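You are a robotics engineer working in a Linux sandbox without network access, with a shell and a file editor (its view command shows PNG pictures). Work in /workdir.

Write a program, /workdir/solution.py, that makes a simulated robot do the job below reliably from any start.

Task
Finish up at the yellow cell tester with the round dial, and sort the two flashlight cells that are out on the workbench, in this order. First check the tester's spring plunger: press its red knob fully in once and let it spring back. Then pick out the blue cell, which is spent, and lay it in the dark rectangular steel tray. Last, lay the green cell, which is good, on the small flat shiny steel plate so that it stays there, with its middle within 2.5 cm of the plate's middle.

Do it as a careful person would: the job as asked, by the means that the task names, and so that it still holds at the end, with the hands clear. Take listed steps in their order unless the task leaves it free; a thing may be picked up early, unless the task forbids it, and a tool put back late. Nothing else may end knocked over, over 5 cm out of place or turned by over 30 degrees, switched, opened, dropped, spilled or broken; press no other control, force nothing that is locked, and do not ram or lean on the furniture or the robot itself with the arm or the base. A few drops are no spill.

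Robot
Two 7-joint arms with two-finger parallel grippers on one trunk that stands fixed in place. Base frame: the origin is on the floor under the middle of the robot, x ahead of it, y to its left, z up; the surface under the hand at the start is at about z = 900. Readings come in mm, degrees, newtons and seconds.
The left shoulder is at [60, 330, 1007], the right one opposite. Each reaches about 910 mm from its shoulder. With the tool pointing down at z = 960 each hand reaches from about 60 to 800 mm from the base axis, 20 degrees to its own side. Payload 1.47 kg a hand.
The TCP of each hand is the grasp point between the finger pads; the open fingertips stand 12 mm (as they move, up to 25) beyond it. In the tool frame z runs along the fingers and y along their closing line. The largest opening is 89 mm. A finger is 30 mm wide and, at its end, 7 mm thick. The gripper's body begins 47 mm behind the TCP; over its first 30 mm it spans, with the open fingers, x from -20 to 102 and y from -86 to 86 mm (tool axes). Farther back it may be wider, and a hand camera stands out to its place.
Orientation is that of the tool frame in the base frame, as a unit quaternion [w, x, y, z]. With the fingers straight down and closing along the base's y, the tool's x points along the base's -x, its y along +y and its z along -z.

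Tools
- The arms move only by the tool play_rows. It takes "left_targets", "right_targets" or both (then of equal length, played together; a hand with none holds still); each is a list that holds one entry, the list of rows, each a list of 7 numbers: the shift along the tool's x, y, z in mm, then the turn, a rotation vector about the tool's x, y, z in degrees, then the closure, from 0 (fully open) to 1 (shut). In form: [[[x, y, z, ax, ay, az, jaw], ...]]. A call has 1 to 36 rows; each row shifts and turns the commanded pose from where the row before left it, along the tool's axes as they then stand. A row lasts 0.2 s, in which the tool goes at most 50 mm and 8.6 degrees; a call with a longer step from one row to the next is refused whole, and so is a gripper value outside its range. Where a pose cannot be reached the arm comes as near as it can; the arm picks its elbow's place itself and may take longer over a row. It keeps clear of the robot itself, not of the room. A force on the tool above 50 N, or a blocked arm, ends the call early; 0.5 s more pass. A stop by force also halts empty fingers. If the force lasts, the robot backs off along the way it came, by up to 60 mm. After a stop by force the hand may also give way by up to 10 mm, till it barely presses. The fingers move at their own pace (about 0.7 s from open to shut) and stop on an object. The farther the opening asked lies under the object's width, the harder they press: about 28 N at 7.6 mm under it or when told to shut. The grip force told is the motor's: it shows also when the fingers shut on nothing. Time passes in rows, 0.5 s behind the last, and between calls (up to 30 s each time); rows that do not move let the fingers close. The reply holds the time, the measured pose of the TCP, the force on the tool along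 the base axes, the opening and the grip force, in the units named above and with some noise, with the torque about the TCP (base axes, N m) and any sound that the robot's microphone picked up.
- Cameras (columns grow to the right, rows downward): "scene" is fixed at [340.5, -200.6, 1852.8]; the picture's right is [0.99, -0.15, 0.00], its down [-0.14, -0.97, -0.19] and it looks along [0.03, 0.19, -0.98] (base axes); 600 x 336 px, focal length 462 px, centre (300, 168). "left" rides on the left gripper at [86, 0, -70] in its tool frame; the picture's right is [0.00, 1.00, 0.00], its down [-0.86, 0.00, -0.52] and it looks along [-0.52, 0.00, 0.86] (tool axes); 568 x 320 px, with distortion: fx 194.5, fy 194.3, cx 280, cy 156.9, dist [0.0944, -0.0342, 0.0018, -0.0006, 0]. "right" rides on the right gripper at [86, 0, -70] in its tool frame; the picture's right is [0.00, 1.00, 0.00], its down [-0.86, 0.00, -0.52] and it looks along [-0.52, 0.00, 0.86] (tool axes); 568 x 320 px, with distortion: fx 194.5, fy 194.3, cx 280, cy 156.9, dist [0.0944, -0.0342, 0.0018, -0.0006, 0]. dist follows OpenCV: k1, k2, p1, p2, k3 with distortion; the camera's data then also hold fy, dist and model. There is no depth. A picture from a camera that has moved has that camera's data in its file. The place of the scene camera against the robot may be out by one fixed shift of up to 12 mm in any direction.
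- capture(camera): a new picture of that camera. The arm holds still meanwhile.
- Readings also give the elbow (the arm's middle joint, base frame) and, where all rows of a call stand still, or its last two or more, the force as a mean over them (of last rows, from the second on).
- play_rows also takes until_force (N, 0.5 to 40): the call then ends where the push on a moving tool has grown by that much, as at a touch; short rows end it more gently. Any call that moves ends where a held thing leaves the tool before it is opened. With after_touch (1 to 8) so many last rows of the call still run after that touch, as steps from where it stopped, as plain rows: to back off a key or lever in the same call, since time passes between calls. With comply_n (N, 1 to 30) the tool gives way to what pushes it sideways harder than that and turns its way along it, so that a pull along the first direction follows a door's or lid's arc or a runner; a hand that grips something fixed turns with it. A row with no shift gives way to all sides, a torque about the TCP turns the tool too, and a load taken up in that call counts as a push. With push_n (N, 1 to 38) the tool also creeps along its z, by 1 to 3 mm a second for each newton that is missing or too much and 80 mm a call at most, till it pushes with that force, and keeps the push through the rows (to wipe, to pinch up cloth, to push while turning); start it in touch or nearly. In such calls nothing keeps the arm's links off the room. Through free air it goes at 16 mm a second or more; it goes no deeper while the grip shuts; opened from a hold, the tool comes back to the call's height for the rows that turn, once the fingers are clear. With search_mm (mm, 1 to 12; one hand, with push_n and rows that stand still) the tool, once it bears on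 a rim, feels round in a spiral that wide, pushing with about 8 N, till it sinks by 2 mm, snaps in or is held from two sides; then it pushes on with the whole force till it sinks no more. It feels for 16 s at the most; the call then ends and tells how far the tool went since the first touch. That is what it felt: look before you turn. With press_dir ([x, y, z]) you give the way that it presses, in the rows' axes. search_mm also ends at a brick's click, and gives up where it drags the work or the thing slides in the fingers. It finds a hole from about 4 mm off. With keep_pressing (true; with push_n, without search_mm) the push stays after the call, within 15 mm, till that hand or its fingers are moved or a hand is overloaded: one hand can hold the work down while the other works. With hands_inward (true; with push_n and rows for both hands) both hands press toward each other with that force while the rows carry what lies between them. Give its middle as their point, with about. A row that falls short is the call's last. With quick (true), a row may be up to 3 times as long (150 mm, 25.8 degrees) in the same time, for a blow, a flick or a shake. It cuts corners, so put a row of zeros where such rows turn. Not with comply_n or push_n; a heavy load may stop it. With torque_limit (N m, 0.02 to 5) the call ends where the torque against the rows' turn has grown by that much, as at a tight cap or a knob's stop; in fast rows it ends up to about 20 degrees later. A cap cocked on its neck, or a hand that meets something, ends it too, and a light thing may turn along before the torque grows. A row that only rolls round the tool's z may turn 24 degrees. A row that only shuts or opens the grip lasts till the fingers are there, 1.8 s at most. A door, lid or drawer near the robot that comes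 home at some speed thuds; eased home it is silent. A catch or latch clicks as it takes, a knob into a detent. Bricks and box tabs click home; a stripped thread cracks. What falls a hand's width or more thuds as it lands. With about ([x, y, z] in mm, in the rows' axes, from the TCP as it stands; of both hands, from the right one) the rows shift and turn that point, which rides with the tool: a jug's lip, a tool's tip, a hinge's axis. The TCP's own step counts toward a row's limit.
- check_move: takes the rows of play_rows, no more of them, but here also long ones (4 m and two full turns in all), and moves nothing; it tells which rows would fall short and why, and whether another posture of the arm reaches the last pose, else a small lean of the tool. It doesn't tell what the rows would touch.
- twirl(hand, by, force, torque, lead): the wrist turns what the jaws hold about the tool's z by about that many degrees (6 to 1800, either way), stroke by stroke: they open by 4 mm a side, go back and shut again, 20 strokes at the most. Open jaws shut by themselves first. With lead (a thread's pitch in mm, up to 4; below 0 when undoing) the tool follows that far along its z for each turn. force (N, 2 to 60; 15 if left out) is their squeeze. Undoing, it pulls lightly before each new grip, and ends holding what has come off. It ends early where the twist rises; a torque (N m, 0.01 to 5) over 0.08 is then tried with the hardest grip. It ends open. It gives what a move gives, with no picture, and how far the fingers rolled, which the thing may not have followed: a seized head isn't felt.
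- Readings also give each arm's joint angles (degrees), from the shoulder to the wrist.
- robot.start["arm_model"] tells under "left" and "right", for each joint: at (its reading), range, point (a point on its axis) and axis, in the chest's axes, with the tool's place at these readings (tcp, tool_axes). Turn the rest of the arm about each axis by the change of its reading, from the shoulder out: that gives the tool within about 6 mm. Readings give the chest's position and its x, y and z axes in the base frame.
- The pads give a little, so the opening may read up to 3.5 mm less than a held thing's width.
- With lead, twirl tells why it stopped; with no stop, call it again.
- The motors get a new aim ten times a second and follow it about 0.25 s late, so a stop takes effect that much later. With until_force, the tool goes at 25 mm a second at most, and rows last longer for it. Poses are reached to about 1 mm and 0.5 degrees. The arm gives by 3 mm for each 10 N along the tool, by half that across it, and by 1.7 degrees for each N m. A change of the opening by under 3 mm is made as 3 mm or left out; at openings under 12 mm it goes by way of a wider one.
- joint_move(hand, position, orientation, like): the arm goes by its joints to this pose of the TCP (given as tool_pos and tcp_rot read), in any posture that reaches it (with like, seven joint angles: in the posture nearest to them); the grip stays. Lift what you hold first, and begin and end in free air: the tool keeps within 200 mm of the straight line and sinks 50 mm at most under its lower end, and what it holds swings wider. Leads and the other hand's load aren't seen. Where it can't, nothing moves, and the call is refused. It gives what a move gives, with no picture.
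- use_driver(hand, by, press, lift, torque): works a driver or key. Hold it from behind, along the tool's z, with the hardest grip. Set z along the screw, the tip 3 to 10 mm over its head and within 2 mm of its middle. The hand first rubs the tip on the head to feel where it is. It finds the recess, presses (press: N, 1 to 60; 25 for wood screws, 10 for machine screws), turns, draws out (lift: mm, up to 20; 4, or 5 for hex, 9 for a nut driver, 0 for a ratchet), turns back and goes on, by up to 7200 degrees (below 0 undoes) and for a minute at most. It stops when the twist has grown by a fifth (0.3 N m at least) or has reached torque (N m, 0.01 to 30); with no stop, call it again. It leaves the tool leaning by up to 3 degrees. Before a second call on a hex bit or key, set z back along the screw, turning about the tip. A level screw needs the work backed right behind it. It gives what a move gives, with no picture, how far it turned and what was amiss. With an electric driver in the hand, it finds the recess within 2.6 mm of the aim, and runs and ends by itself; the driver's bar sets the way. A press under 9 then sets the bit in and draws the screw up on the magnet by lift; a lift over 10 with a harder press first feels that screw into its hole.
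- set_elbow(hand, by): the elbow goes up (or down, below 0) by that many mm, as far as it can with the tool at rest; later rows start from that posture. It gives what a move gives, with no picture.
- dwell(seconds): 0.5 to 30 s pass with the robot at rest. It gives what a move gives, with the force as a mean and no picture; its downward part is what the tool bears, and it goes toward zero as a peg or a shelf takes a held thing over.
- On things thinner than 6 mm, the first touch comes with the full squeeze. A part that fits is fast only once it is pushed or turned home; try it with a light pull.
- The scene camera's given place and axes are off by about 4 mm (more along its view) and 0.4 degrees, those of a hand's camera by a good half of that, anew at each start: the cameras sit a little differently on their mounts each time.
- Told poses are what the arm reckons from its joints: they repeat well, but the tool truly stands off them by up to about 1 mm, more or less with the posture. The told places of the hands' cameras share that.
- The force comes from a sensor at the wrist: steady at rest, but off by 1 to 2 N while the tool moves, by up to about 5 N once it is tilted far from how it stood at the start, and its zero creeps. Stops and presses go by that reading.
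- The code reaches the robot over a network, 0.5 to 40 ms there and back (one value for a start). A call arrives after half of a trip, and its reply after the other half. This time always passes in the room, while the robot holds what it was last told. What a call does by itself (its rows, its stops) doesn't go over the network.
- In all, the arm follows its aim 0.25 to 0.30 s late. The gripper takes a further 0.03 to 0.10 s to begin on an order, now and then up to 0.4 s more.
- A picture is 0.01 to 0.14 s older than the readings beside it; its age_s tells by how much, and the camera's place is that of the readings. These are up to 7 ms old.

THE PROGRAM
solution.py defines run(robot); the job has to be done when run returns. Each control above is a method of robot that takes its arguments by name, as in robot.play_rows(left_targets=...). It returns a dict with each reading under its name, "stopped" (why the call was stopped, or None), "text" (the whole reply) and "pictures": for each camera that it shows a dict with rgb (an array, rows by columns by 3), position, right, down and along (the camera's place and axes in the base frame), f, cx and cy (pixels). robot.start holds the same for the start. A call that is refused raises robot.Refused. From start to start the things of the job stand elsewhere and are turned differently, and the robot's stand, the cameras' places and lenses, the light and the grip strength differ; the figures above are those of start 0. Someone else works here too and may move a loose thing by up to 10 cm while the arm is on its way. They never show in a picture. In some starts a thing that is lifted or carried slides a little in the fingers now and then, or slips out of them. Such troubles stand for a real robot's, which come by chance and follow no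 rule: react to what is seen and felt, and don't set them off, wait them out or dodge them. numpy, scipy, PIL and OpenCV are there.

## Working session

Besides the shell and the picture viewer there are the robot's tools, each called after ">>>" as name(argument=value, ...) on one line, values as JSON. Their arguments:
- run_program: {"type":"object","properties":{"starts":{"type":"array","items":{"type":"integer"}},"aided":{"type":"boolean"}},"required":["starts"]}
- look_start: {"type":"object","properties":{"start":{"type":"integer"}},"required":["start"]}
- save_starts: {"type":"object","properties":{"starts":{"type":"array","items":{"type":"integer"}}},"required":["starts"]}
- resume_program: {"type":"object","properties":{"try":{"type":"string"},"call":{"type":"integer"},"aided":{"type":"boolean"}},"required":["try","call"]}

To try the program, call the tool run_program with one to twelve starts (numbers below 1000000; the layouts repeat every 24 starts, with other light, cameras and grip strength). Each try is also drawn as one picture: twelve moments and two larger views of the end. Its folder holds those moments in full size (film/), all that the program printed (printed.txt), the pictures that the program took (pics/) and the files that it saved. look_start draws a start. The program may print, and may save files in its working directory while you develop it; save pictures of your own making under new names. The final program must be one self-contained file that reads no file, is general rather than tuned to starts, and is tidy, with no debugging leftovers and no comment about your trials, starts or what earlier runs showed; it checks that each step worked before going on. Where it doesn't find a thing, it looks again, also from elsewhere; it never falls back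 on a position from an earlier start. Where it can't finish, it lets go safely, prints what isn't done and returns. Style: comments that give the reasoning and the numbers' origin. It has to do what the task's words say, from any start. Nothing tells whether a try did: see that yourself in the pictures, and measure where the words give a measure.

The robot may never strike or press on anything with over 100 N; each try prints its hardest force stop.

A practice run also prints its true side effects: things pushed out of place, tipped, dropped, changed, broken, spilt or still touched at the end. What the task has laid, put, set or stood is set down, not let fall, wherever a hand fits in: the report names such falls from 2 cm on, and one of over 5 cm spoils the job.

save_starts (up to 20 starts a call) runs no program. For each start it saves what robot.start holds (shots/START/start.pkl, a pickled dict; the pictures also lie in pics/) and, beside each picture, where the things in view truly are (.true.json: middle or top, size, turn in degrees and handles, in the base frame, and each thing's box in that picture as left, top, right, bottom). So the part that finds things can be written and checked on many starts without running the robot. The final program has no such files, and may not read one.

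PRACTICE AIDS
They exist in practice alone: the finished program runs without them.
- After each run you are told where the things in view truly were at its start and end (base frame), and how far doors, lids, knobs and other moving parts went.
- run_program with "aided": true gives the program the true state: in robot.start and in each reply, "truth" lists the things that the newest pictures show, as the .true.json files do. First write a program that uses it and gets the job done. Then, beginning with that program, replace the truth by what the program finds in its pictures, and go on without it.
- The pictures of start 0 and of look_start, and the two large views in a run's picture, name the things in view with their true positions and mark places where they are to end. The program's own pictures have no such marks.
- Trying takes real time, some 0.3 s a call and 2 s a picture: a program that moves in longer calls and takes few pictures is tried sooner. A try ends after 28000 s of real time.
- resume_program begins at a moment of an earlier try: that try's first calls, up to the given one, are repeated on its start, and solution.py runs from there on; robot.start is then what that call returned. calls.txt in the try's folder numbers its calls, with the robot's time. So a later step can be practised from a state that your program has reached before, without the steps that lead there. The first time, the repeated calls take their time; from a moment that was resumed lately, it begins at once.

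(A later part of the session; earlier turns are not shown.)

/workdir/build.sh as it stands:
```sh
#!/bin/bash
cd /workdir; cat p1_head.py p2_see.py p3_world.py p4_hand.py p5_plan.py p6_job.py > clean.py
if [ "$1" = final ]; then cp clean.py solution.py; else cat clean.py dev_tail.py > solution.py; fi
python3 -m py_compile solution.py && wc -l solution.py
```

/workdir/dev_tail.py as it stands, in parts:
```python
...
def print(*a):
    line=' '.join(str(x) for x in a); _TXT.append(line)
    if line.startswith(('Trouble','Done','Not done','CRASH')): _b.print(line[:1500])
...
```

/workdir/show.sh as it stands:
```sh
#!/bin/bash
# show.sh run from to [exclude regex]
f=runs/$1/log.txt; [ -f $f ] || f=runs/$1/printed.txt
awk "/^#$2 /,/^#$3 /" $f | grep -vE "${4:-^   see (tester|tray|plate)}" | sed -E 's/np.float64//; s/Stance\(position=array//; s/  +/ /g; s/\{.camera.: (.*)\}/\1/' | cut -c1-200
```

>>> run_program(starts=[22027,20009,24023], aided=true)

```text
start 22027: the program ran to its end; ended at 132 s after 81 calls; force stops 0; side effects: none; picture: runs/027_start22027/film.png
truly, at the start (base frame, mm): cell tester plunger middle [580.0, -127.0, 920.0], slid to -0.0 (shut 0.0, open 12.0); loose blue cell middle [572.0, -60.0, 928.0], turned -180.0 degrees; steel parts dish middle [455.0, -209.0, 915.0], turned -47.0 degrees; loose green cell middle [446.0, 115.0, 912.0], turned 90.0 degrees; steel plate middle [404.0, 6.0, 906.0], turned 130.0 degrees; thirteen millimetre wrench middle [280.0, -401.0, 902.0], turned 90.0 degrees; dry wheel bearing middle [400.0, -400.0, 909.0], turned 90.0 degrees; door remote door button middle [308.0, -593.0, 926.0], slid to -0.0 (shut 0.0, open 5.0); hub lug nut middle [700.0, 26.0, 917.0], turned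 90.0 degrees; work light switch middle [421.0, 429.0, 933.0], turned to -24.0 degrees (shut -24.0, open 24.0); door remote middle [320.0, -590.0, 910.0], turned 105.0 degrees
truly, at the end (base frame, mm): cell tester plunger middle [580.0, -127.0, 920.0], slid to -0.0 (shut 0.0, open 12.0); loose blue cell middle [458.0, -210.0, 915.0], turned -179.0 degrees; steel parts dish middle [455.0, -209.0, 915.0], turned -48.0 degrees; loose green cell middle [404.0, 6.0, 924.0], turned 92.0 degrees; steel plate middle [404.0, 6.0, 906.0], turned 130.0 degrees; work light switch middle [421.0, 429.0, 933.0], turned to -24.0 degrees (shut -24.0, open 24.0); dry wheel bearing middle [400.0, -400.0, 909.0], turned 90.0 degrees; thirteen millimetre wrench middle [280.0, -401.0, 902.0], turned 90.0 degrees; work light middle [380.0, 500.0, 933.0], turned -180.0 degrees; door remote door button middle [308.0, -593.0, 926.0], slid to -0.0 (shut 0.0, open 5.0); door remote middle [320.0, -590.0, 910.0], turned 105.0 degrees; idler arm bushing middle [640.0, -400.0, 928.0], slid to 0.0 (shut 0.0, open 12.0); idler arm middle [654.0, -439.0, 915.0], turned -70.0 degrees; blue shop rag middle [615.0, -569.0, 912.0], its own corners [[668.0, -631.0, 903.0], [673.0, -622.0, 909.0], [689.0, -612.0, 910.0], [667.0, -630.0, 919.0]], 29% lying open
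truly, parts that move: cell tester plunger slides from 0 (shut) to 12 (open) mm: -0 at the start, -0 to 12 on the way, -0 at the end; door remote door button slides from 0 (shut) to 5 (open) mm: -0 at the start, -0 to -0 on the way, -0 at the end; work light switch turns from -24 (shut) to 24 (open) degrees: -24 at the start, -24 to -24 on the way, -24 at the end; bench cabinet middle first drawer slides from 0 (shut) to 294 (open) mm: 0 at the start, 0 to 0 on the way, 0 at the end; bearing packer ram slides from 0 (shut) to 42 (open) mm: -0 at the start, -0 to -0 on the way, -0 at the end; idler arm bushing slides from 0 (shut) to 12 (open) mm: 0 at the start, 0 to 0 on the way, 0 at the end
Trouble: the green cell is not between the fingers.
Done.

start 20009: the program ran to its end; ended at 140 s after 81 calls; force stops 0; side effects: none; picture: runs/027_start20009/film.png
truly, at the start (base frame, mm): cell tester plunger middle [630.0, -127.0, 920.0], slid to -0.0 (shut 0.0, open 12.0); loose blue cell middle [622.0, -60.0, 928.0], turned -180.0 degrees; steel parts dish middle [383.0, -141.0, 915.0], turned -160.0 degrees; loose green cell middle [581.0, 49.0, 912.0], turned 90.0 degrees; steel plate middle [450.0, 174.0, 906.0], turned 48.0 degrees; dry wheel bearing middle [450.0, -400.0, 909.0], turned 90.0 degrees; thirteen millimetre wrench middle [330.0, -401.0, 902.0], turned 90.0 degrees; work light switch middle [471.0, 429.0, 933.0], turned to -24.0 degrees (shut -24.0, open 24.0); idler arm bushing middle [690.0, -400.0, 928.0], slid to 0.0 (shut 0.0, open 12.0); idler arm middle [704.0, -439.0, 915.0], turned -70.0 degrees; work light middle [430.0, 500.0, 933.0], turned -180.0 degrees; hub lug nut middle [750.0, 108.0, 917.0],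 turned 90.0 degrees; door remote door button middle [358.0, -593.0, 926.0], slid to -0.0 (shut 0.0, open 5.0); door remote middle [370.0, -590.0, 910.0], turned 105.0 degrees
truly, at the end (base frame, mm): cell tester plunger middle [630.0, -127.0, 920.0], slid to -0.0 (shut 0.0, open 12.0); loose blue cell middle [384.0, -141.0, 915.0], turned -179.0 degrees; steel parts dish middle [383.0, -141.0, 915.0], turned -160.0 degrees; loose green cell middle [450.0, 175.0, 924.0], turned 88.0 degrees; steel plate middle [450.0, 174.0, 906.0], turned 48.0 degrees; thirteen millimetre wrench middle [330.0, -401.0, 902.0], turned 90.0 degrees; work light switch middle [471.0, 429.0, 933.0], turned to -24.0 degrees (shut -24.0, open 24.0); work light middle [430.0, 500.0, 933.0], turned -180.0 degrees; dry wheel bearing middle [450.0, -400.0, 909.0], turned 90.0 degrees; door remote door button middle [358.0, -593.0, 926.0], slid to -0.0 (shut 0.0, open 5.0); door remote middle [370.0, -590.0, 910.0], turned 105.0 degrees; flat light pack middle [430.0, 625.0, 933.0], turned -180.0 degrees; idler arm bushing middle [690.0, -400.0, 928.0], slid to 0.0 (shut 0.0, open 12.0)
truly, parts that move: cell tester plunger slides from 0 (shut) to 12 (open) mm: -0 at the start, -0 to 12 on the way, -0 at the end; work light switch turns from -24 (shut) to 24 (open) degrees: -24 at the start, -24 to -24 on the way, -24 at the end; idler arm bushing slides from 0 (shut) to 12 (open) mm: 0 at the start, 0 to 0 on the way, 0 at the end; door remote door button slides from 0 (shut) to 5 (open) mm: -0 at the start, -0 to -0 on the way, -0 at the end; bearing packer ram slides from 0 (shut) to 42 (open) mm: -0 at the start, -0 to -0 on the way, -0 at the end; bench cabinet right first drawer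 slides from 0 (shut) to 294 (open) mm: 0 at the start, 0 to 0 on the way, 0 at the end; heat gun trigger slides from 0 (shut) to 9 (open) mm: -0 at the start, -0 to -0 on the way, -0 at the end
Trouble: the green cell is not between the fingers.
Done.

start 24023: the program ran to its end; ended at 113 s after 68 calls; force stops 0; side effects: none; picture: runs/027_start24023/film.png
truly, at the start (base frame, mm): cell tester plunger middle [630.0, -77.0, 920.0], slid to -0.0 (shut 0.0, open 12.0); loose blue cell middle [622.0, -10.0, 928.0], turned -180.0 degrees; steel parts dish middle [380.0, -89.0, 915.0], turned 7.0 degrees; loose green cell middle [470.0, 178.0, 912.0], turned 90.0 degrees; steel plate middle [566.0, 272.0, 906.0], turned 54.0 degrees; thirteen millimetre wrench middle [330.0, -350.0, 902.0], turned 90.0 degrees; dry wheel bearing middle [450.0, -350.0, 909.0], turned 90.0 degrees; work light switch middle [471.0, 479.0, 933.0], turned to -24.0 degrees (shut -24.0, open 24.0); bench cabinet right first drawer middle [443.0, -190.0, 743.0], slid to 0.0 (shut 0.0, open 294.0); work light middle [430.0, 550.0, 933.0], turned -180.0 degrees
truly, at the end (base frame, mm): cell tester plunger middle [630.0, -77.0, 920.0], slid to -0.0 (shut 0.0, open 12.0); loose blue cell middle [378.0, -89.0, 915.0], turned 180.0 degrees; steel parts dish middle [380.0, -89.0, 915.0], turned 7.0 degrees; loose green cell middle [565.0, 274.0, 924.0], turned 106.0 degrees; steel plate middle [566.0, 272.0, 906.0], turned 54.0 degrees; thirteen millimetre wrench middle [330.0, -350.0, 902.0], turned 90.0 degrees; dry wheel bearing middle [450.0, -350.0, 909.0], turned 90.0 degrees; work light switch middle [471.0, 479.0, 933.0], turned to -24.0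 degrees (shut -24.0, open 24.0); door remote door button middle [359.0, -543.0, 926.0], slid to -0.0 (shut 0.0, open 5.0); work light middle [430.0, 550.0, 933.0], turned -180.0 degrees; door remote middle [370.0, -540.0, 910.0], turned 105.0 degrees; flat light pack middle [430.0, 676.0, 933.0], turned -180.0 degrees; idler arm bushing middle [690.0, -350.0, 928.0], slid to 0.0 (shut 0.0, open 12.0)
truly, parts that move: cell tester plunger slides from 0 (shut) to 12 (open) mm: -0 at the start, -0 to 12 on the way, -0 at the end; work light switch turns from -24 (shut) to 24 (open) degrees: -24 at the start, -24 to -24 on the way, -24 at the end; bench cabinet right first drawer slides from 0 (shut) to 294 (open) mm: 0 at the start, 0 to 0 on the way, 0 at the end; idler arm bushing slides from 0 (shut) to 12 (open) mm: 0 at the start, 0 to 0 on the way, 0 at the end; bearing packer ram slides from 0 (shut) to 42 (open) mm: -0 at the start, -0 to -0 on the way, -0 at the end; bearing packer lever turns from 0 (shut) to 100 (open) degrees: -0 at the start, -0 to -0 on the way, -0 at the end; door remote door button slides from 0 (shut) to 5 (open) mm: -0 at the start, -0 to -0 on the way, -0 at the end; heat gun trigger slides from 0 (shut) to 9 (open) mm: -0 at the start, -0 to -0 on the way, -0 at the end
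Done.
```

```bash
cd /workdir && cat > solution.py <<'E'
def run(robot):
    print(robot.start["text"][:1500])
    for c in ("left","right","scene"):
        robot.capture(camera=c)
E
sed -n 40,85p runs/026_start20009/calls.txt | tr '\n' ';'; grep -n "log" runs/027_start22027/log.txt | head -2; ./show.sh 027_start22027 22 36
```

```text
40 67.9 s play_rows;41 67.9 s capture;42 72.3 s dwell;43 72.3 s capture;44 75.7 s play_rows;45 78.0 s play_rows;46 78.0 s capture;47 81.2 s play_rows;48 81.2 s capture;49 84.8 s play_rows;50 86.1 s play_rows;51 86.1 s capture;52 90.8 s play_rows;53 93.7 s play_rows;54 95.5 s play_rows;55 97.0 s play_rows;56 98.2 s play_rows;57 100.7 s play_rows;58 101.0 s play_rows;59 102.6 s play_rows;60 104.7 s play_rows;61 108.6 s play_rows;62 108.6 s capture;63 112.0 s play_rows;64 112.1 s capture;65 115.7 s play_rows;66 116.8 s play_rows;67 116.8 s capture;68 120.7 s play_rows;69 123.5 s play_rows;70 125.2 s play_rows;71 126.7 s play_rows;72 127.7 s play_rows;73 128.6 s play_rows;74 128.6 s capture;75 134.0 s play_rows;76 134.0 s capture;77 137.4 s play_rows;78 139.3 s play_rows;79 140.6 s play_rows;80 142.2 s play_rows;81 142.2 s capture;82 147.1 s dwell;83 147.1 s capture;84 152.4 s play_rows;85 152.4 s capture;#22 capture 'right' 
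 see blue cell True [577.3 -53.8 928. 0.1 0. ] m0.67 s1.00 e3.0 ERR [5.3 6.2 0. 0.1 0. ]
 see green cell True [449.8 121.3 912. 90. 0. ] m1.00 s1.00 e4.7 ERR [3.8 6.3 0. 0. 0. ]
#23 t=35.2 r 8r [575.5, -52.3, 1069.0] F[-0.5, 0.3, 0.0] w88.8 J[56, 28, -42, 69, 18, 89, -165] 
#24 capture 'right' 
 see blue cell True [575.5 -59.9 928. -0. 0. ] m1.00 s1.00 e3.3 ERR [ 3.5 0.1 0. -0. 0. ]
 see green cell True [449.8 121.3 912. 90. 0. ] m0.78 s0.44 e4.7 ERR [3.8 6.3 0. 0. 0. ]
 plan_grasp -> Grasp(stance=([556.5, -61.4, 942.9]), yaw=(-0.04353342278435879), lean=0), opening=38, width=24.0) (0.6s)
#25 t=37.4 r 3r [556.1, -61.5, 1035.3] F[-0.2, 0.2, 0.1] w37.6 J[63, 22, -45, 83, 16, 81, -162] 
#26 t=38.6 r 3r [556.7, -61.4, 1008.2] F[-0.1, 0.3, 0.1] w37.6 J[64, 22, -45, 87, 16, 76, -161] 
#27 capture 'right' 
 see blue cell True [579.2 -59.7 928. -0.1 0. ] m0.91 s1.00 e3.0 ERR [ 7.2 0.3 0. -0.1 0. ]
 plan_grasp -> Grasp(stance=([557.1, -61.5, 954.2]), yaw=(-0.099178549572224), lean=20), opening=38, width=24.0) (0.6s)
#28 t=41.9 r 4r [546.8, -61.3, 982.0] F[-0.3, 0.1, -0.2] w37.6 J[80, 6, -49, 114, -7, 43, -144] 
#29 t=44.6 r 11r feel [557.4, -61.7, 954.3] F[0.0, 0.3, 0.2] w37.6 J[80, 11, -51, 116, -1, 39, -147] 
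#30 t=46.2 r 4r [557.4, -61.8, 954.2] F[-0.3, 0.1, 0.2] w24.1 J[80, 11, -51, 116, -1, 39, -147] 
#31 t=47.8 r 5r [547.3, -61.6, 982.4] F[0.1, 0.2, -0.7] w24.1 J[82, 7, -52, 115, -7, 43, -143] 
#32 t=49.1 r 4r [512.1, -61.4, 981.8] F[-0.4, 0.3, -0.8] w24.1 J[85, -1, -50, 121, -18, 44, -134] 
 plan_release -> ([ 442.5, -210. , 934.8]), yaw=(-0.3383295860171751), lean=np.float64(20.1484879890556)) (0.1s)
 carrying_height -> 1006.7852352518935 (0.0s)
#33 t=50.6 r 4r [512.3, -61.9, 1007.7] F[0.1, 0.0, -0.6] w24.1 J[85, -3, -49, 118, -19, 48, -133] 
#34 t=53.1 r 10r [443.0, -210.4, 1006.4] F[-0.3, 0.1, -0.6] w24.1 J[70, -39, -41, 140, -42, 58, -128] 
#35 capture 'right' 
#36 t=59.6 r 28r feel [443.5, -210.2, 941.2] F[-0.2, 0.0, 0.1] w23.7 J[70, -34, -47, 147, -47, 47, -125] ['stopped in row 24 (right hand): the force on the tool changed by as much as was asked; the co
```

>>> resume_program(try="026_start22027", call=29)

```text
start 22027: the program ran to its end; ended at 46 s after 3 calls; force stops 0; side effects: none; picture: runs/028_start22027/film.png
truly, at the start (base frame, mm): cell tester plunger middle [580.0, -127.0, 920.0], slid to -0.0 (shut 0.0, open 12.0); loose blue cell middle [572.0, -60.0, 928.0], turned -180.0 degrees; steel parts dish middle [455.0, -209.0, 915.0], turned -47.0 degrees; loose green cell middle [446.0, 115.0, 912.0], turned 90.0 degrees; steel plate middle [404.0, 6.0, 906.0], turned 130.0 degrees; thirteen millimetre wrench middle [280.0, -401.0, 902.0], turned 90.0 degrees; dry wheel bearing middle [400.0, -400.0, 909.0], turned 90.0 degrees; door remote door button middle [308.0, -593.0, 926.0], slid to -0.0 (shut 0.0, open 5.0); hub lug nut middle [700.0, 26.0, 917.0], turned 90.0 degrees; work light switch middle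 [421.0, 429.0, 933.0], turned to -24.0 degrees (shut -24.0, open 24.0); door remote middle [320.0, -590.0, 910.0], turned 105.0 degrees
truly, at the end (base frame, mm): cell tester plunger middle [580.0, -127.0, 920.0], slid to -0.0 (shut 0.0, open 12.0); loose blue cell middle [572.0, -60.0, 928.0], turned -180.0 degrees; steel parts dish middle [455.0, -209.0, 915.0], turned -47.0 degrees; loose green cell middle [446.0, 115.0, 912.0], turned 90.0 degrees; steel plate middle [404.0, 6.0, 906.0], turned 130.0 degrees; hub lug nut middle [700.0, 26.0, 917.0], turned 90.0 degrees; work light switch middle [421.0, 429.0, 933.0], turned to -24.0 degrees (shut -24.0, open 24.0); work light middle [380.0, 500.0, 933.0], turned -180.0 degrees; hub lug nut middle [865.0, 51.0, 991.0], turned 90.0 degrees; hub lug nut middle [843.0, 119.0, 991.0], turned 90.0 degrees; idler arm bushing middle [640.0, -400.0, 928.0], slid to 0.0 (shut 0.0, open 12.0); flat light pack middle [380.0, 625.0, 933.0], turned -180.0 degrees; dry wheel bearing middle [400.0, -400.0, 909.0], turned 90.0 degrees; hub dust cap middle [900.0, 100.0, 1003.0], turned 90.0 degrees; idler arm middle [654.0, -439.0, 915.0], turned -70.0 degrees; bearing packer ram middle [900.0, -200.0, 1056.0], slid to -0.0 (shut 0.0, open 42.0)
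truly, parts that move: cell tester plunger slides from 0 (shut) to 12 (open) mm: -0 at the start, -0 to 12 on the way, -0 at the end; door remote door button slides from 0 (shut) to 5 (open) mm: -0 at the start, -0 to -0 on the way, -0 at the end; work light switch turns from -24 (shut) to 24 (open) degrees: -24 at the start, -24 to -24 on the way, -24 at the end; bench cabinet middle first drawer slides from 0 (shut) to 294 (open) mm: 0 at the start, 0 to 0 on the way, 0 at the end; bearing packer ram slides from 0 (shut) to 42 (open) mm: -0 at the start, -0 to -0 on the way, -0 at the end; idler arm bushing slides from 0 (shut) to 12 (open) mm: 0 at the start, 0 to 0 on the way, 0 at the end; bench cabinet right first drawer slides from 0 (shut) to 294 (open) mm: 0 at the start, 0 to 0 on the way, 0 at the end
time_s: 45.8
left_tool_pos: [329.6, 359.7, 1179.9]
left_tcp_rot: [0.002, -0.217, 0.976, -0.001]
left_force: [0.0, 0.1, 0.3]
left_moment: [-0.01, -0.01, 0.0]
left_gripper_width: 88.8
left_gripper_force: 0.1
left_joint angles: [20.3, -36.8, -15.0, 112.2, -9.1, 103.2, -148.8]
left_elbow: [-62.0, 390.0, 1272.0]
right_tool_pos: [560.3, -61.1, 946.0]
right_tcp_rot: [-0.003, -0.001, 1.0, 0.003]
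right_force: [-0.5, 0.2, -0.1]
right_moment: [-0.04, 0.01, 0.02]
right_gripper_width: 37.6
right_gripper_force: 0.1
right_joint angles: [65.9, 26.6, -46.4, 94.1, 20.8, 68.4, -165.4]
right_elbow: [160.9, -195.8, 1253.0]
right joints allow a turn about the tool's z of: [360.0, -10.0]
chest position: [0.1, 0.1, 1007.2]
chest axes: [[1.0, 0.0, 0.0], [0.0, 1.0, 0.0], [0.0, 0.0, 1.0]]
stopped in row 12 (right hand): the force on the tool changed by as much as was asked; the commanded pose now lies on the row's line, as far along as the tool got
```

>>> resume_program(try="026_start22027", call=39)

```text
start 22027: the program ran to its end; ended at 61 s after 3 calls; force stops 0; side effects: none; picture: runs/029_start22027/film.png
truly, at the start (base frame, mm): cell tester plunger middle [580.0, -127.0, 920.0], slid to -0.0 (shut 0.0, open 12.0); loose blue cell middle [572.0, -60.0, 928.0], turned -180.0 degrees; steel parts dish middle [455.0, -209.0, 915.0], turned -47.0 degrees; loose green cell middle [446.0, 115.0, 912.0], turned 90.0 degrees; steel plate middle [404.0, 6.0, 906.0], turned 130.0 degrees; thirteen millimetre wrench middle [280.0, -401.0, 902.0], turned 90.0 degrees; dry wheel bearing middle [400.0, -400.0, 909.0], turned 90.0 degrees; door remote door button middle [308.0, -593.0, 926.0], slid to -0.0 (shut 0.0, open 5.0); hub lug nut middle [700.0, 26.0, 917.0], turned 90.0 degrees; work light switch middle [421.0, 429.0, 933.0], turned to -24.0 degrees (shut -24.0, open 24.0); door remote middle [320.0, -590.0, 910.0], turned 105.0 degrees
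truly, at the end (base frame, mm): cell tester plunger middle [580.0, -127.0, 920.0], slid to -0.0 (shut 0.0, open 12.0); loose blue cell middle [572.0, -60.0, 928.0], turned -180.0 degrees; steel parts dish middle [455.0, -209.0, 915.0], turned -47.0 degrees; loose green cell middle [446.0, 115.0, 912.0], turned 90.0 degrees; steel plate middle [404.0, 6.0, 906.0], turned 130.0 degrees; hub lug nut middle [700.0, 26.0, 917.0], turned 90.0 degrees; work light switch middle [421.0, 429.0, 933.0], turned to -24.0 degrees (shut -24.0, open 24.0); work light middle [380.0, 500.0, 933.0], turned -180.0 degrees; hub lug nut middle [865.0, 51.0, 991.0], turned 90.0 degrees; hub lug nut middle [843.0, 119.0, 991.0], turned 90.0 degrees; idler arm bushing middle [640.0, -400.0, 928.0], slid to 0.0 (shut 0.0, open 12.0); flat light pack middle [380.0, 625.0, 933.0], turned -180.0 degrees; dry wheel bearing middle [400.0, -400.0, 909.0], turned 90.0 degrees; hub dust cap middle [900.0, 100.0, 1003.0], turned 90.0 degrees; idler arm middle [654.0, -439.0, 915.0], turned -70.0 degrees; bearing packer ram middle [900.0, -200.0, 1056.0], slid to -0.0 (shut 0.0, open 42.0)
truly, parts that move: cell tester plunger slides from 0 (shut) to 12 (open) mm: -0 at the start, -0 to -0 on the way, -0 at the end; door remote door button slides from 0 (shut) to 5 (open) mm: -0 at the start, -0 to -0 on the way, -0 at the end; work light switch turns from -24 (shut) to 24 (open) degrees: -24 at the start, -24 to -24 on the way, -24 at the end; idler arm bushing slides from 0 (shut) to 12 (open) mm: 0 at the start, 0 to 0 on the way, 0 at the end; bearing packer ram slides from 0 (shut) to 42 (open) mm: -0 at the start, -0 to -0 on the way, -0 at the end
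time_s: 61.2
left_tool_pos: [329.6, 359.7, 1179.9]
left_tcp_rot: [0.002, -0.217, 0.976, -0.001]
left_force: [0.1, -0.3, -0.1]
left_moment: [0.04, 0.01, 0.0]
left_gripper_width: 88.8
left_gripper_force: 0.1
left_joint angles: [20.3, -36.8, -15.0, 112.2, -9.1, 103.2, -148.8]
left_elbow: [-62.0, 390.0, 1272.0]
right_tool_pos: [560.3, -60.4, 946.5]
right_tcp_rot: [0.0, 0.001, 1.0, 0.002]
right_force: [-0.5, 0.0, -0.2]
right_moment: [0.02, -0.01, 0.01]
right_gripper_width: 38.0
right_gripper_force: 0.1
right_joint angles: [68.8, 27.9, -50.1, 94.0, 22.9, 68.9, -166.3]
right_elbow: [157.9, -188.8, 1250.0]
right joints allow a turn about the tool's z of: [360.0, -10.0]
chest position: [0.1, 0.1, 1007.2]
chest axes: [[1.0, 0.0, 0.0], [0.0, 1.0, 0.0], [0.0, 0.0, 1.0]]
stopped in row 11 (right hand): the force on the tool changed by as much as was asked; the commanded pose now lies on the row's line, as far along as the tool got
```

>>> resume_program(try="026_start20009", call=58)

```text
start 20009: the program ran to its end; ended at 101 s after 3 calls; force stops 0; side effects: none; picture: runs/030_start20009/film.png
truly, at the start (base frame, mm): cell tester plunger middle [630.0, -127.0, 920.0], slid to -0.0 (shut 0.0, open 12.0); loose blue cell middle [622.0, -60.0, 928.0], turned -180.0 degrees; steel parts dish middle [383.0, -141.0, 915.0], turned -160.0 degrees; loose green cell middle [581.0, 49.0, 912.0], turned 90.0 degrees; steel plate middle [450.0, 174.0, 906.0], turned 48.0 degrees; dry wheel bearing middle [450.0, -400.0, 909.0], turned 90.0 degrees; thirteen millimetre wrench middle [330.0, -401.0, 902.0], turned 90.0 degrees; work light switch middle [471.0, 429.0, 933.0], turned to -24.0 degrees (shut -24.0, open 24.0); idler arm bushing middle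 [690.0, -400.0, 928.0], slid to 0.0 (shut 0.0, open 12.0); idler arm middle [704.0, -439.0, 915.0], turned -70.0 degrees; work light middle [430.0, 500.0, 933.0], turned -180.0 degrees; hub lug nut middle [750.0, 108.0, 917.0], turned 90.0 degrees; door remote door button middle [358.0, -593.0, 926.0], slid to -0.0 (shut 0.0, open 5.0); door remote middle [370.0, -590.0, 910.0], turned 105.0 degrees
truly, at the end (base frame, mm): cell tester plunger middle [630.0, -127.0, 920.0], slid to -0.0 (shut 0.0, open 12.0); loose blue cell middle [384.0, -141.0, 915.0], turned -179.0 degrees; steel parts dish middle [383.0, -141.0, 915.0], turned -160.0 degrees; loose green cell middle [448.0, 173.0, 924.0], turned 90.0 degrees; steel plate middle [450.0, 174.0, 906.0], turned 48.0 degrees; work light switch middle [471.0, 429.0, 933.0], turned to -24.0 degrees (shut -24.0, open 24.0); thirteen millimetre wrench middle [330.0, -401.0, 902.0], turned 90.0 degrees; dry wheel bearing middle [450.0, -400.0, 909.0], turned 90.0 degrees; hub lug nut middle [750.0, 108.0, 917.0], turned 90.0 degrees; work light middle [430.0, 500.0, 933.0], turned -180.0 degrees; door remote door button middle [358.0, -593.0, 926.0], slid to -0.0 (shut 0.0, open 5.0); door remote middle [370.0, -590.0, 910.0], turned 105.0 degrees; idler arm bushing middle [690.0, -400.0, 928.0], slid to 0.0 (shut 0.0, open 12.0)
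truly, parts that move: cell tester plunger slides from 0 (shut) to 12 (open) mm: -0 at the start, -0 to 12 on the way, -0 at the end; work light switch turns from -24 (shut) to 24 (open) degrees: -24 at the start, -24 to -24 on the way, -24 at the end; idler arm bushing slides from 0 (shut) to 12 (open) mm: 0 at the start, 0 to 0 on the way, 0 at the end; door remote door button slides from 0 (shut) to 5 (open) mm: -0 at the start, -0 to -0 on the way, -0 at the end; bearing packer ram slides from 0 (shut) to 42 (open) mm: -0 at the start, -0 to -0 on the way, -0 at the end; line winder crank turns from 0 (shut) to 360 (open) degrees: 0 at the start, 0 to 0 on the way, 0 at the end; heat gun trigger slides from 0 (shut) to 9 (open) mm: -0 at the start, -0 to -0 on the way, -0 at the end
time_s: 101.0
left_tool_pos: [442.6, 174.9, 975.5]
left_tcp_rot: [0.171, 0.013, 0.985, -0.005]
left_force: [-0.3, -0.5, 0.1]
left_moment: [0.07, -0.03, 0.02]
left_gripper_width: 22.0
left_gripper_force: 3.3
left_joint angles: [46.6, -25.0, -20.3, 144.0, -24.1, 43.8, -139.6]
left_elbow: [19.1, 400.1, 1293.0]
right_tool_pos: [329.3, -359.9, 1179.7]
right_tcp_rot: [0.0, 0.217, 0.976, 0.002]
right_force: [0.1, 0.0, -0.1]
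right_moment: [0.01, 0.01, -0.01]
right_gripper_width: 88.5
right_gripper_force: 0.0
right_joint angles: [70.2, -53.1, -33.3, 109.5, -28.9, 115.3, -119.6]
right_elbow: [17.1, -536.0, 1218.2]
left joints allow a turn about the tool's z of: [60.0, -360.0]
chest position: [-0.0, -0.1, 1007.2]
chest axes: [[1.0, 0.0, 0.0], [0.0, 1.0, 0.0], [0.0, 0.0, 1.0]]
stopped in row 1 (left hand): the held thing left the tool; the commanded pose is now the measured one
```

```bash
cd /workdir && sed -n 1,200p p1_head.py
```

```text
"""Press the cell tester's plunger, lay the blue cell in the tray and the green cell on the plate.

Things are found by fitting their known shapes to the colours in the pictures. Every hand pose
is chosen for its room against a box model of what was seen, every approach stops at a light
touch, and every step is checked by sight or feel before the next one begins.

Lengths are in mm, angles in degrees, forces in N. A thing's pose is [x, y, z, yaw, tilt].
"""
import contextlib
import itertools
from collections import namedtuple
from functools import lru_cache, partial

import cv2
import numpy as np
from scipy.optimize import minimize
from scipy.spatial.transform import Rotation

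# --------------------------------------------------------------------------------------------
# The things. Their sizes are measured: by triangulation in hand pictures, and by touch.
# --------------------------------------------------------------------------------------------

TESTER, TRAY, PLATE, BLUE, GREEN = "tester", "tray", "plate", "blue cell", "green cell"
KNOB = "knob"  # a part of the tester, and given by the tester's pose
CELLS = (BLUE, GREEN)
THINGS = (TESTER, TRAY, PLATE, BLUE, GREEN)  # supports first: a cell's height follows from them

BENCH = 900.0  # the bench top, from the robot's description
UP = np.array([0.0, 0.0, 1.0])
CELL_RADIUS, CELL_LENGTH = 12.0, 50.0
LABEL_LENGTH = 47.0  # the coloured sleeve leaves a bare metal rim at each end
LEVEL = 8.0  # a cell's tilt is seen to about 4 degrees: within twice that it counts as level

# Boxes stand on the bench: (x from, x to, y from, y to, height) in the thing's own frame.
# The tester's origin lies under the plunger's line; y is the way the plunger goes in, and x
# points to the dial.
TESTER_BASE = (-39, 81, -75, 75, 5)
TESTER_HOUSING = (37, 74, -60, 60, 82)
TESTER_CRADLE = (-19, 19, -31, 29, 16)
TESTER_PLUNGER = (-10, 10, -85, -31, 30)
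KNOB_FACE, KNOB_THICKNESS, KNOB_RADIUS, KNOB_HEIGHT = -85.0, 10.0, 10.0, 20.0
STROKE = 12.0
TRAY_FLOOR = (-100, 100, -70, 70, 3)
TRAY_RIM = 30
PLATE_SLAB = (-60, 60, -30, 30, 12)
BOXES = {
    TESTER: [TESTER_BASE, TESTER_HOUSING, TESTER_CRADLE, TESTER_PLUNGER,
             (-15, 15, -55, -45, 32),  # the plunger's post
             (-12, 12, 28, 34, 33),  # the anvil that faces it
             (11, 37, -29, 29, 50), (19, 37, -29, 29, 78),  # the dial, which leans back
             (-35, -23, -70, -58, 9), (-35, -23, 58, 70, 9)],  # bolt heads
    TRAY: [TRAY_FLOOR, (-100, 100, -70, -67, TRAY_RIM), (-100, 100, 67, 70, TRAY_RIM),
           (-100, -97, -70, 70, TRAY_RIM), (97, 100, -70, 70, TRAY_RIM)],
    PLATE: [PLATE_SLAB],
}
# What a cell can lie level on, highest first.
FLOORS = ((TESTER, TESTER_CRADLE), (PLATE, PLATE_SLAB), (TESTER, TESTER_BASE), (TRAY, TRAY_FLOOR))

# --------------------------------------------------------------------------------------------
# The robot, from its description; the finger's steps are measured by touch.
# --------------------------------------------------------------------------------------------

FULL_OPENING = 89.0
FINGER_HALF_WIDTH = 15.0
FINGER_BACK = 13.0  # a finger's thickness behind its thin tip
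CAMERA_MOUNT = np.array([86.0, 0.0, -70.0])
SHOULDER = np.array([60.0, 330.0, 1007.0])  # the left one
LONGEST = 626.0  # from shoulder to wrist; by its model the arm is straight at 649 mm
TRAVEL_HEIGHT = BENCH + 135  # of the TCP: tips and a held cell then clear the tester by 25 mm


def fingertips(opening):
    """How far the tips stand beyond the TCP: 12 mm open and 25 at most, on 55 mm links."""
    return np.sqrt(55.0 ** 2 - (opening / 2 - 9.0) ** 2) - 30.0


def finger_boxes(opening):
    """Both fingers with their links, as (low corner, high corner) in the tool frame."""
    pad, tip = opening / 2, fingertips(opening)
    # Half width, span outward from the pad, span back from the tip.
    steps = ((FINGER_HALF_WIDTH, (0, 6.5), (0, 38)), (9, (0, FINGER_BACK), (6.5, 38)),
             (11, (0, 19), (32, 50)), (13, (-4, 32), (46, 62)), (15, (-14, 42), (56, 80)))
    return [((-half, min(side * (pad + y) for y in out), tip - back[1]),
             (half, max(side * (pad + y) for y in out), tip - back[0]))
            for side in (-1, 1) for half, out, back in steps]


# --------------------------------------------------------------------------------------------
# Geometry
# --------------------------------------------------------------------------------------------

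def heading(yaw, tilt=0.0):
    yaw, tilt = np.radians([yaw, tilt])
    return np.array([np.cos(yaw) * np.cos(tilt), np.sin(yaw) * np.cos(tilt), np.sin(tilt)])


def level_axes(yaw):
    """Rows: the x, y and z axes of a level frame with this yaw."""
    return np.array([heading(yaw), heading(yaw + 90), UP])


def to_base(pose, points):
    """Points of a thing that stands on the bench, from its own frame into the base frame."""
    return np.asarray(points, float) @ level_axes(pose[3]) + [pose[0], pose[1], BENCH]


def to_own(pose, points):
    return (np.asarray(points, float) - [pose[0], pose[1], BENCH]) @ level_axes(pose[3]).T


def corners(box, heights):
    return np.array(list(itertools.product(box[0:2], box[2:4], heights)), float)


def circle(centre, axis, radius):
    across = np.cross(axis, UP if abs(axis[2]) < 0.9 else heading(0))
    across /= np.linalg.norm(across)
    angles = np.linspace(0, 2 * np.pi, 16, endpoint=False)[:, None]
    return centre + radius * (np.cos(angles) * across + np.sin(angles) * np.cross(axis, across))


def outside_by(box, points):
    """Level distance of points (in the box's frame) from its footprint; negative inside."""
    dx = np.maximum(box[0] - points[..., 0], points[..., 0] - box[1])
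    dy = np.maximum(box[2] - points[..., 1], points[..., 1] - box[3])
    return np.hypot(np.maximum(dx, 0), np.maximum(dy, 0)) + np.minimum(np.maximum(dx, dy), 0)


def apart(a, b):
    return float(np.hypot(a[0] - b[0], a[1] - b[1]))


def half_height(tilt):
    """From a cell's middle down to its lowest point."""
    slope = heading(0, tilt)
    return CELL_LENGTH / 2 * abs(slope[2]) + CELL_RADIUS * abs(slope[0])


def wrap(angle, period=360.0):
    return (angle + period / 2) % period - period / 2


def tool_matrix(yaw, lean):
    """Columns: the tool's axes. At 0, 0 the fingers point down and close along the base's y,
    with the camera on the robot's side; a lean swings the tips forward, away from the camera."""
    return np.column_stack([-heading(yaw, lean), heading(yaw + 90), heading(yaw, lean - 90)])


def from_quaternion(q):
    return Rotation.from_quat([q[1], q[2], q[3], q[0]]).as_matrix()
```

```bash
cd /workdir && ./build.sh final && cmp solution.py final_v1.py && echo same && python3 -c "print([ (30000+1013*i, (30000+1013*i)%24) for i in range(24)])"
```

```text
1391 solution.py
same
[(30000, 0), (31013, 5), (32026, 10), (33039, 15), (34052, 20), (35065, 1), (36078, 6), (37091, 11), (38104, 16), (39117, 21), (40130, 2), (41143, 7), (42156, 12), (43169, 17), (44182, 22), (45195, 3), (46208, 8), (47221, 13), (48234, 18), (49247, 23), (50260, 4), (51273, 9), (52286, 14), (53299, 19)]
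```

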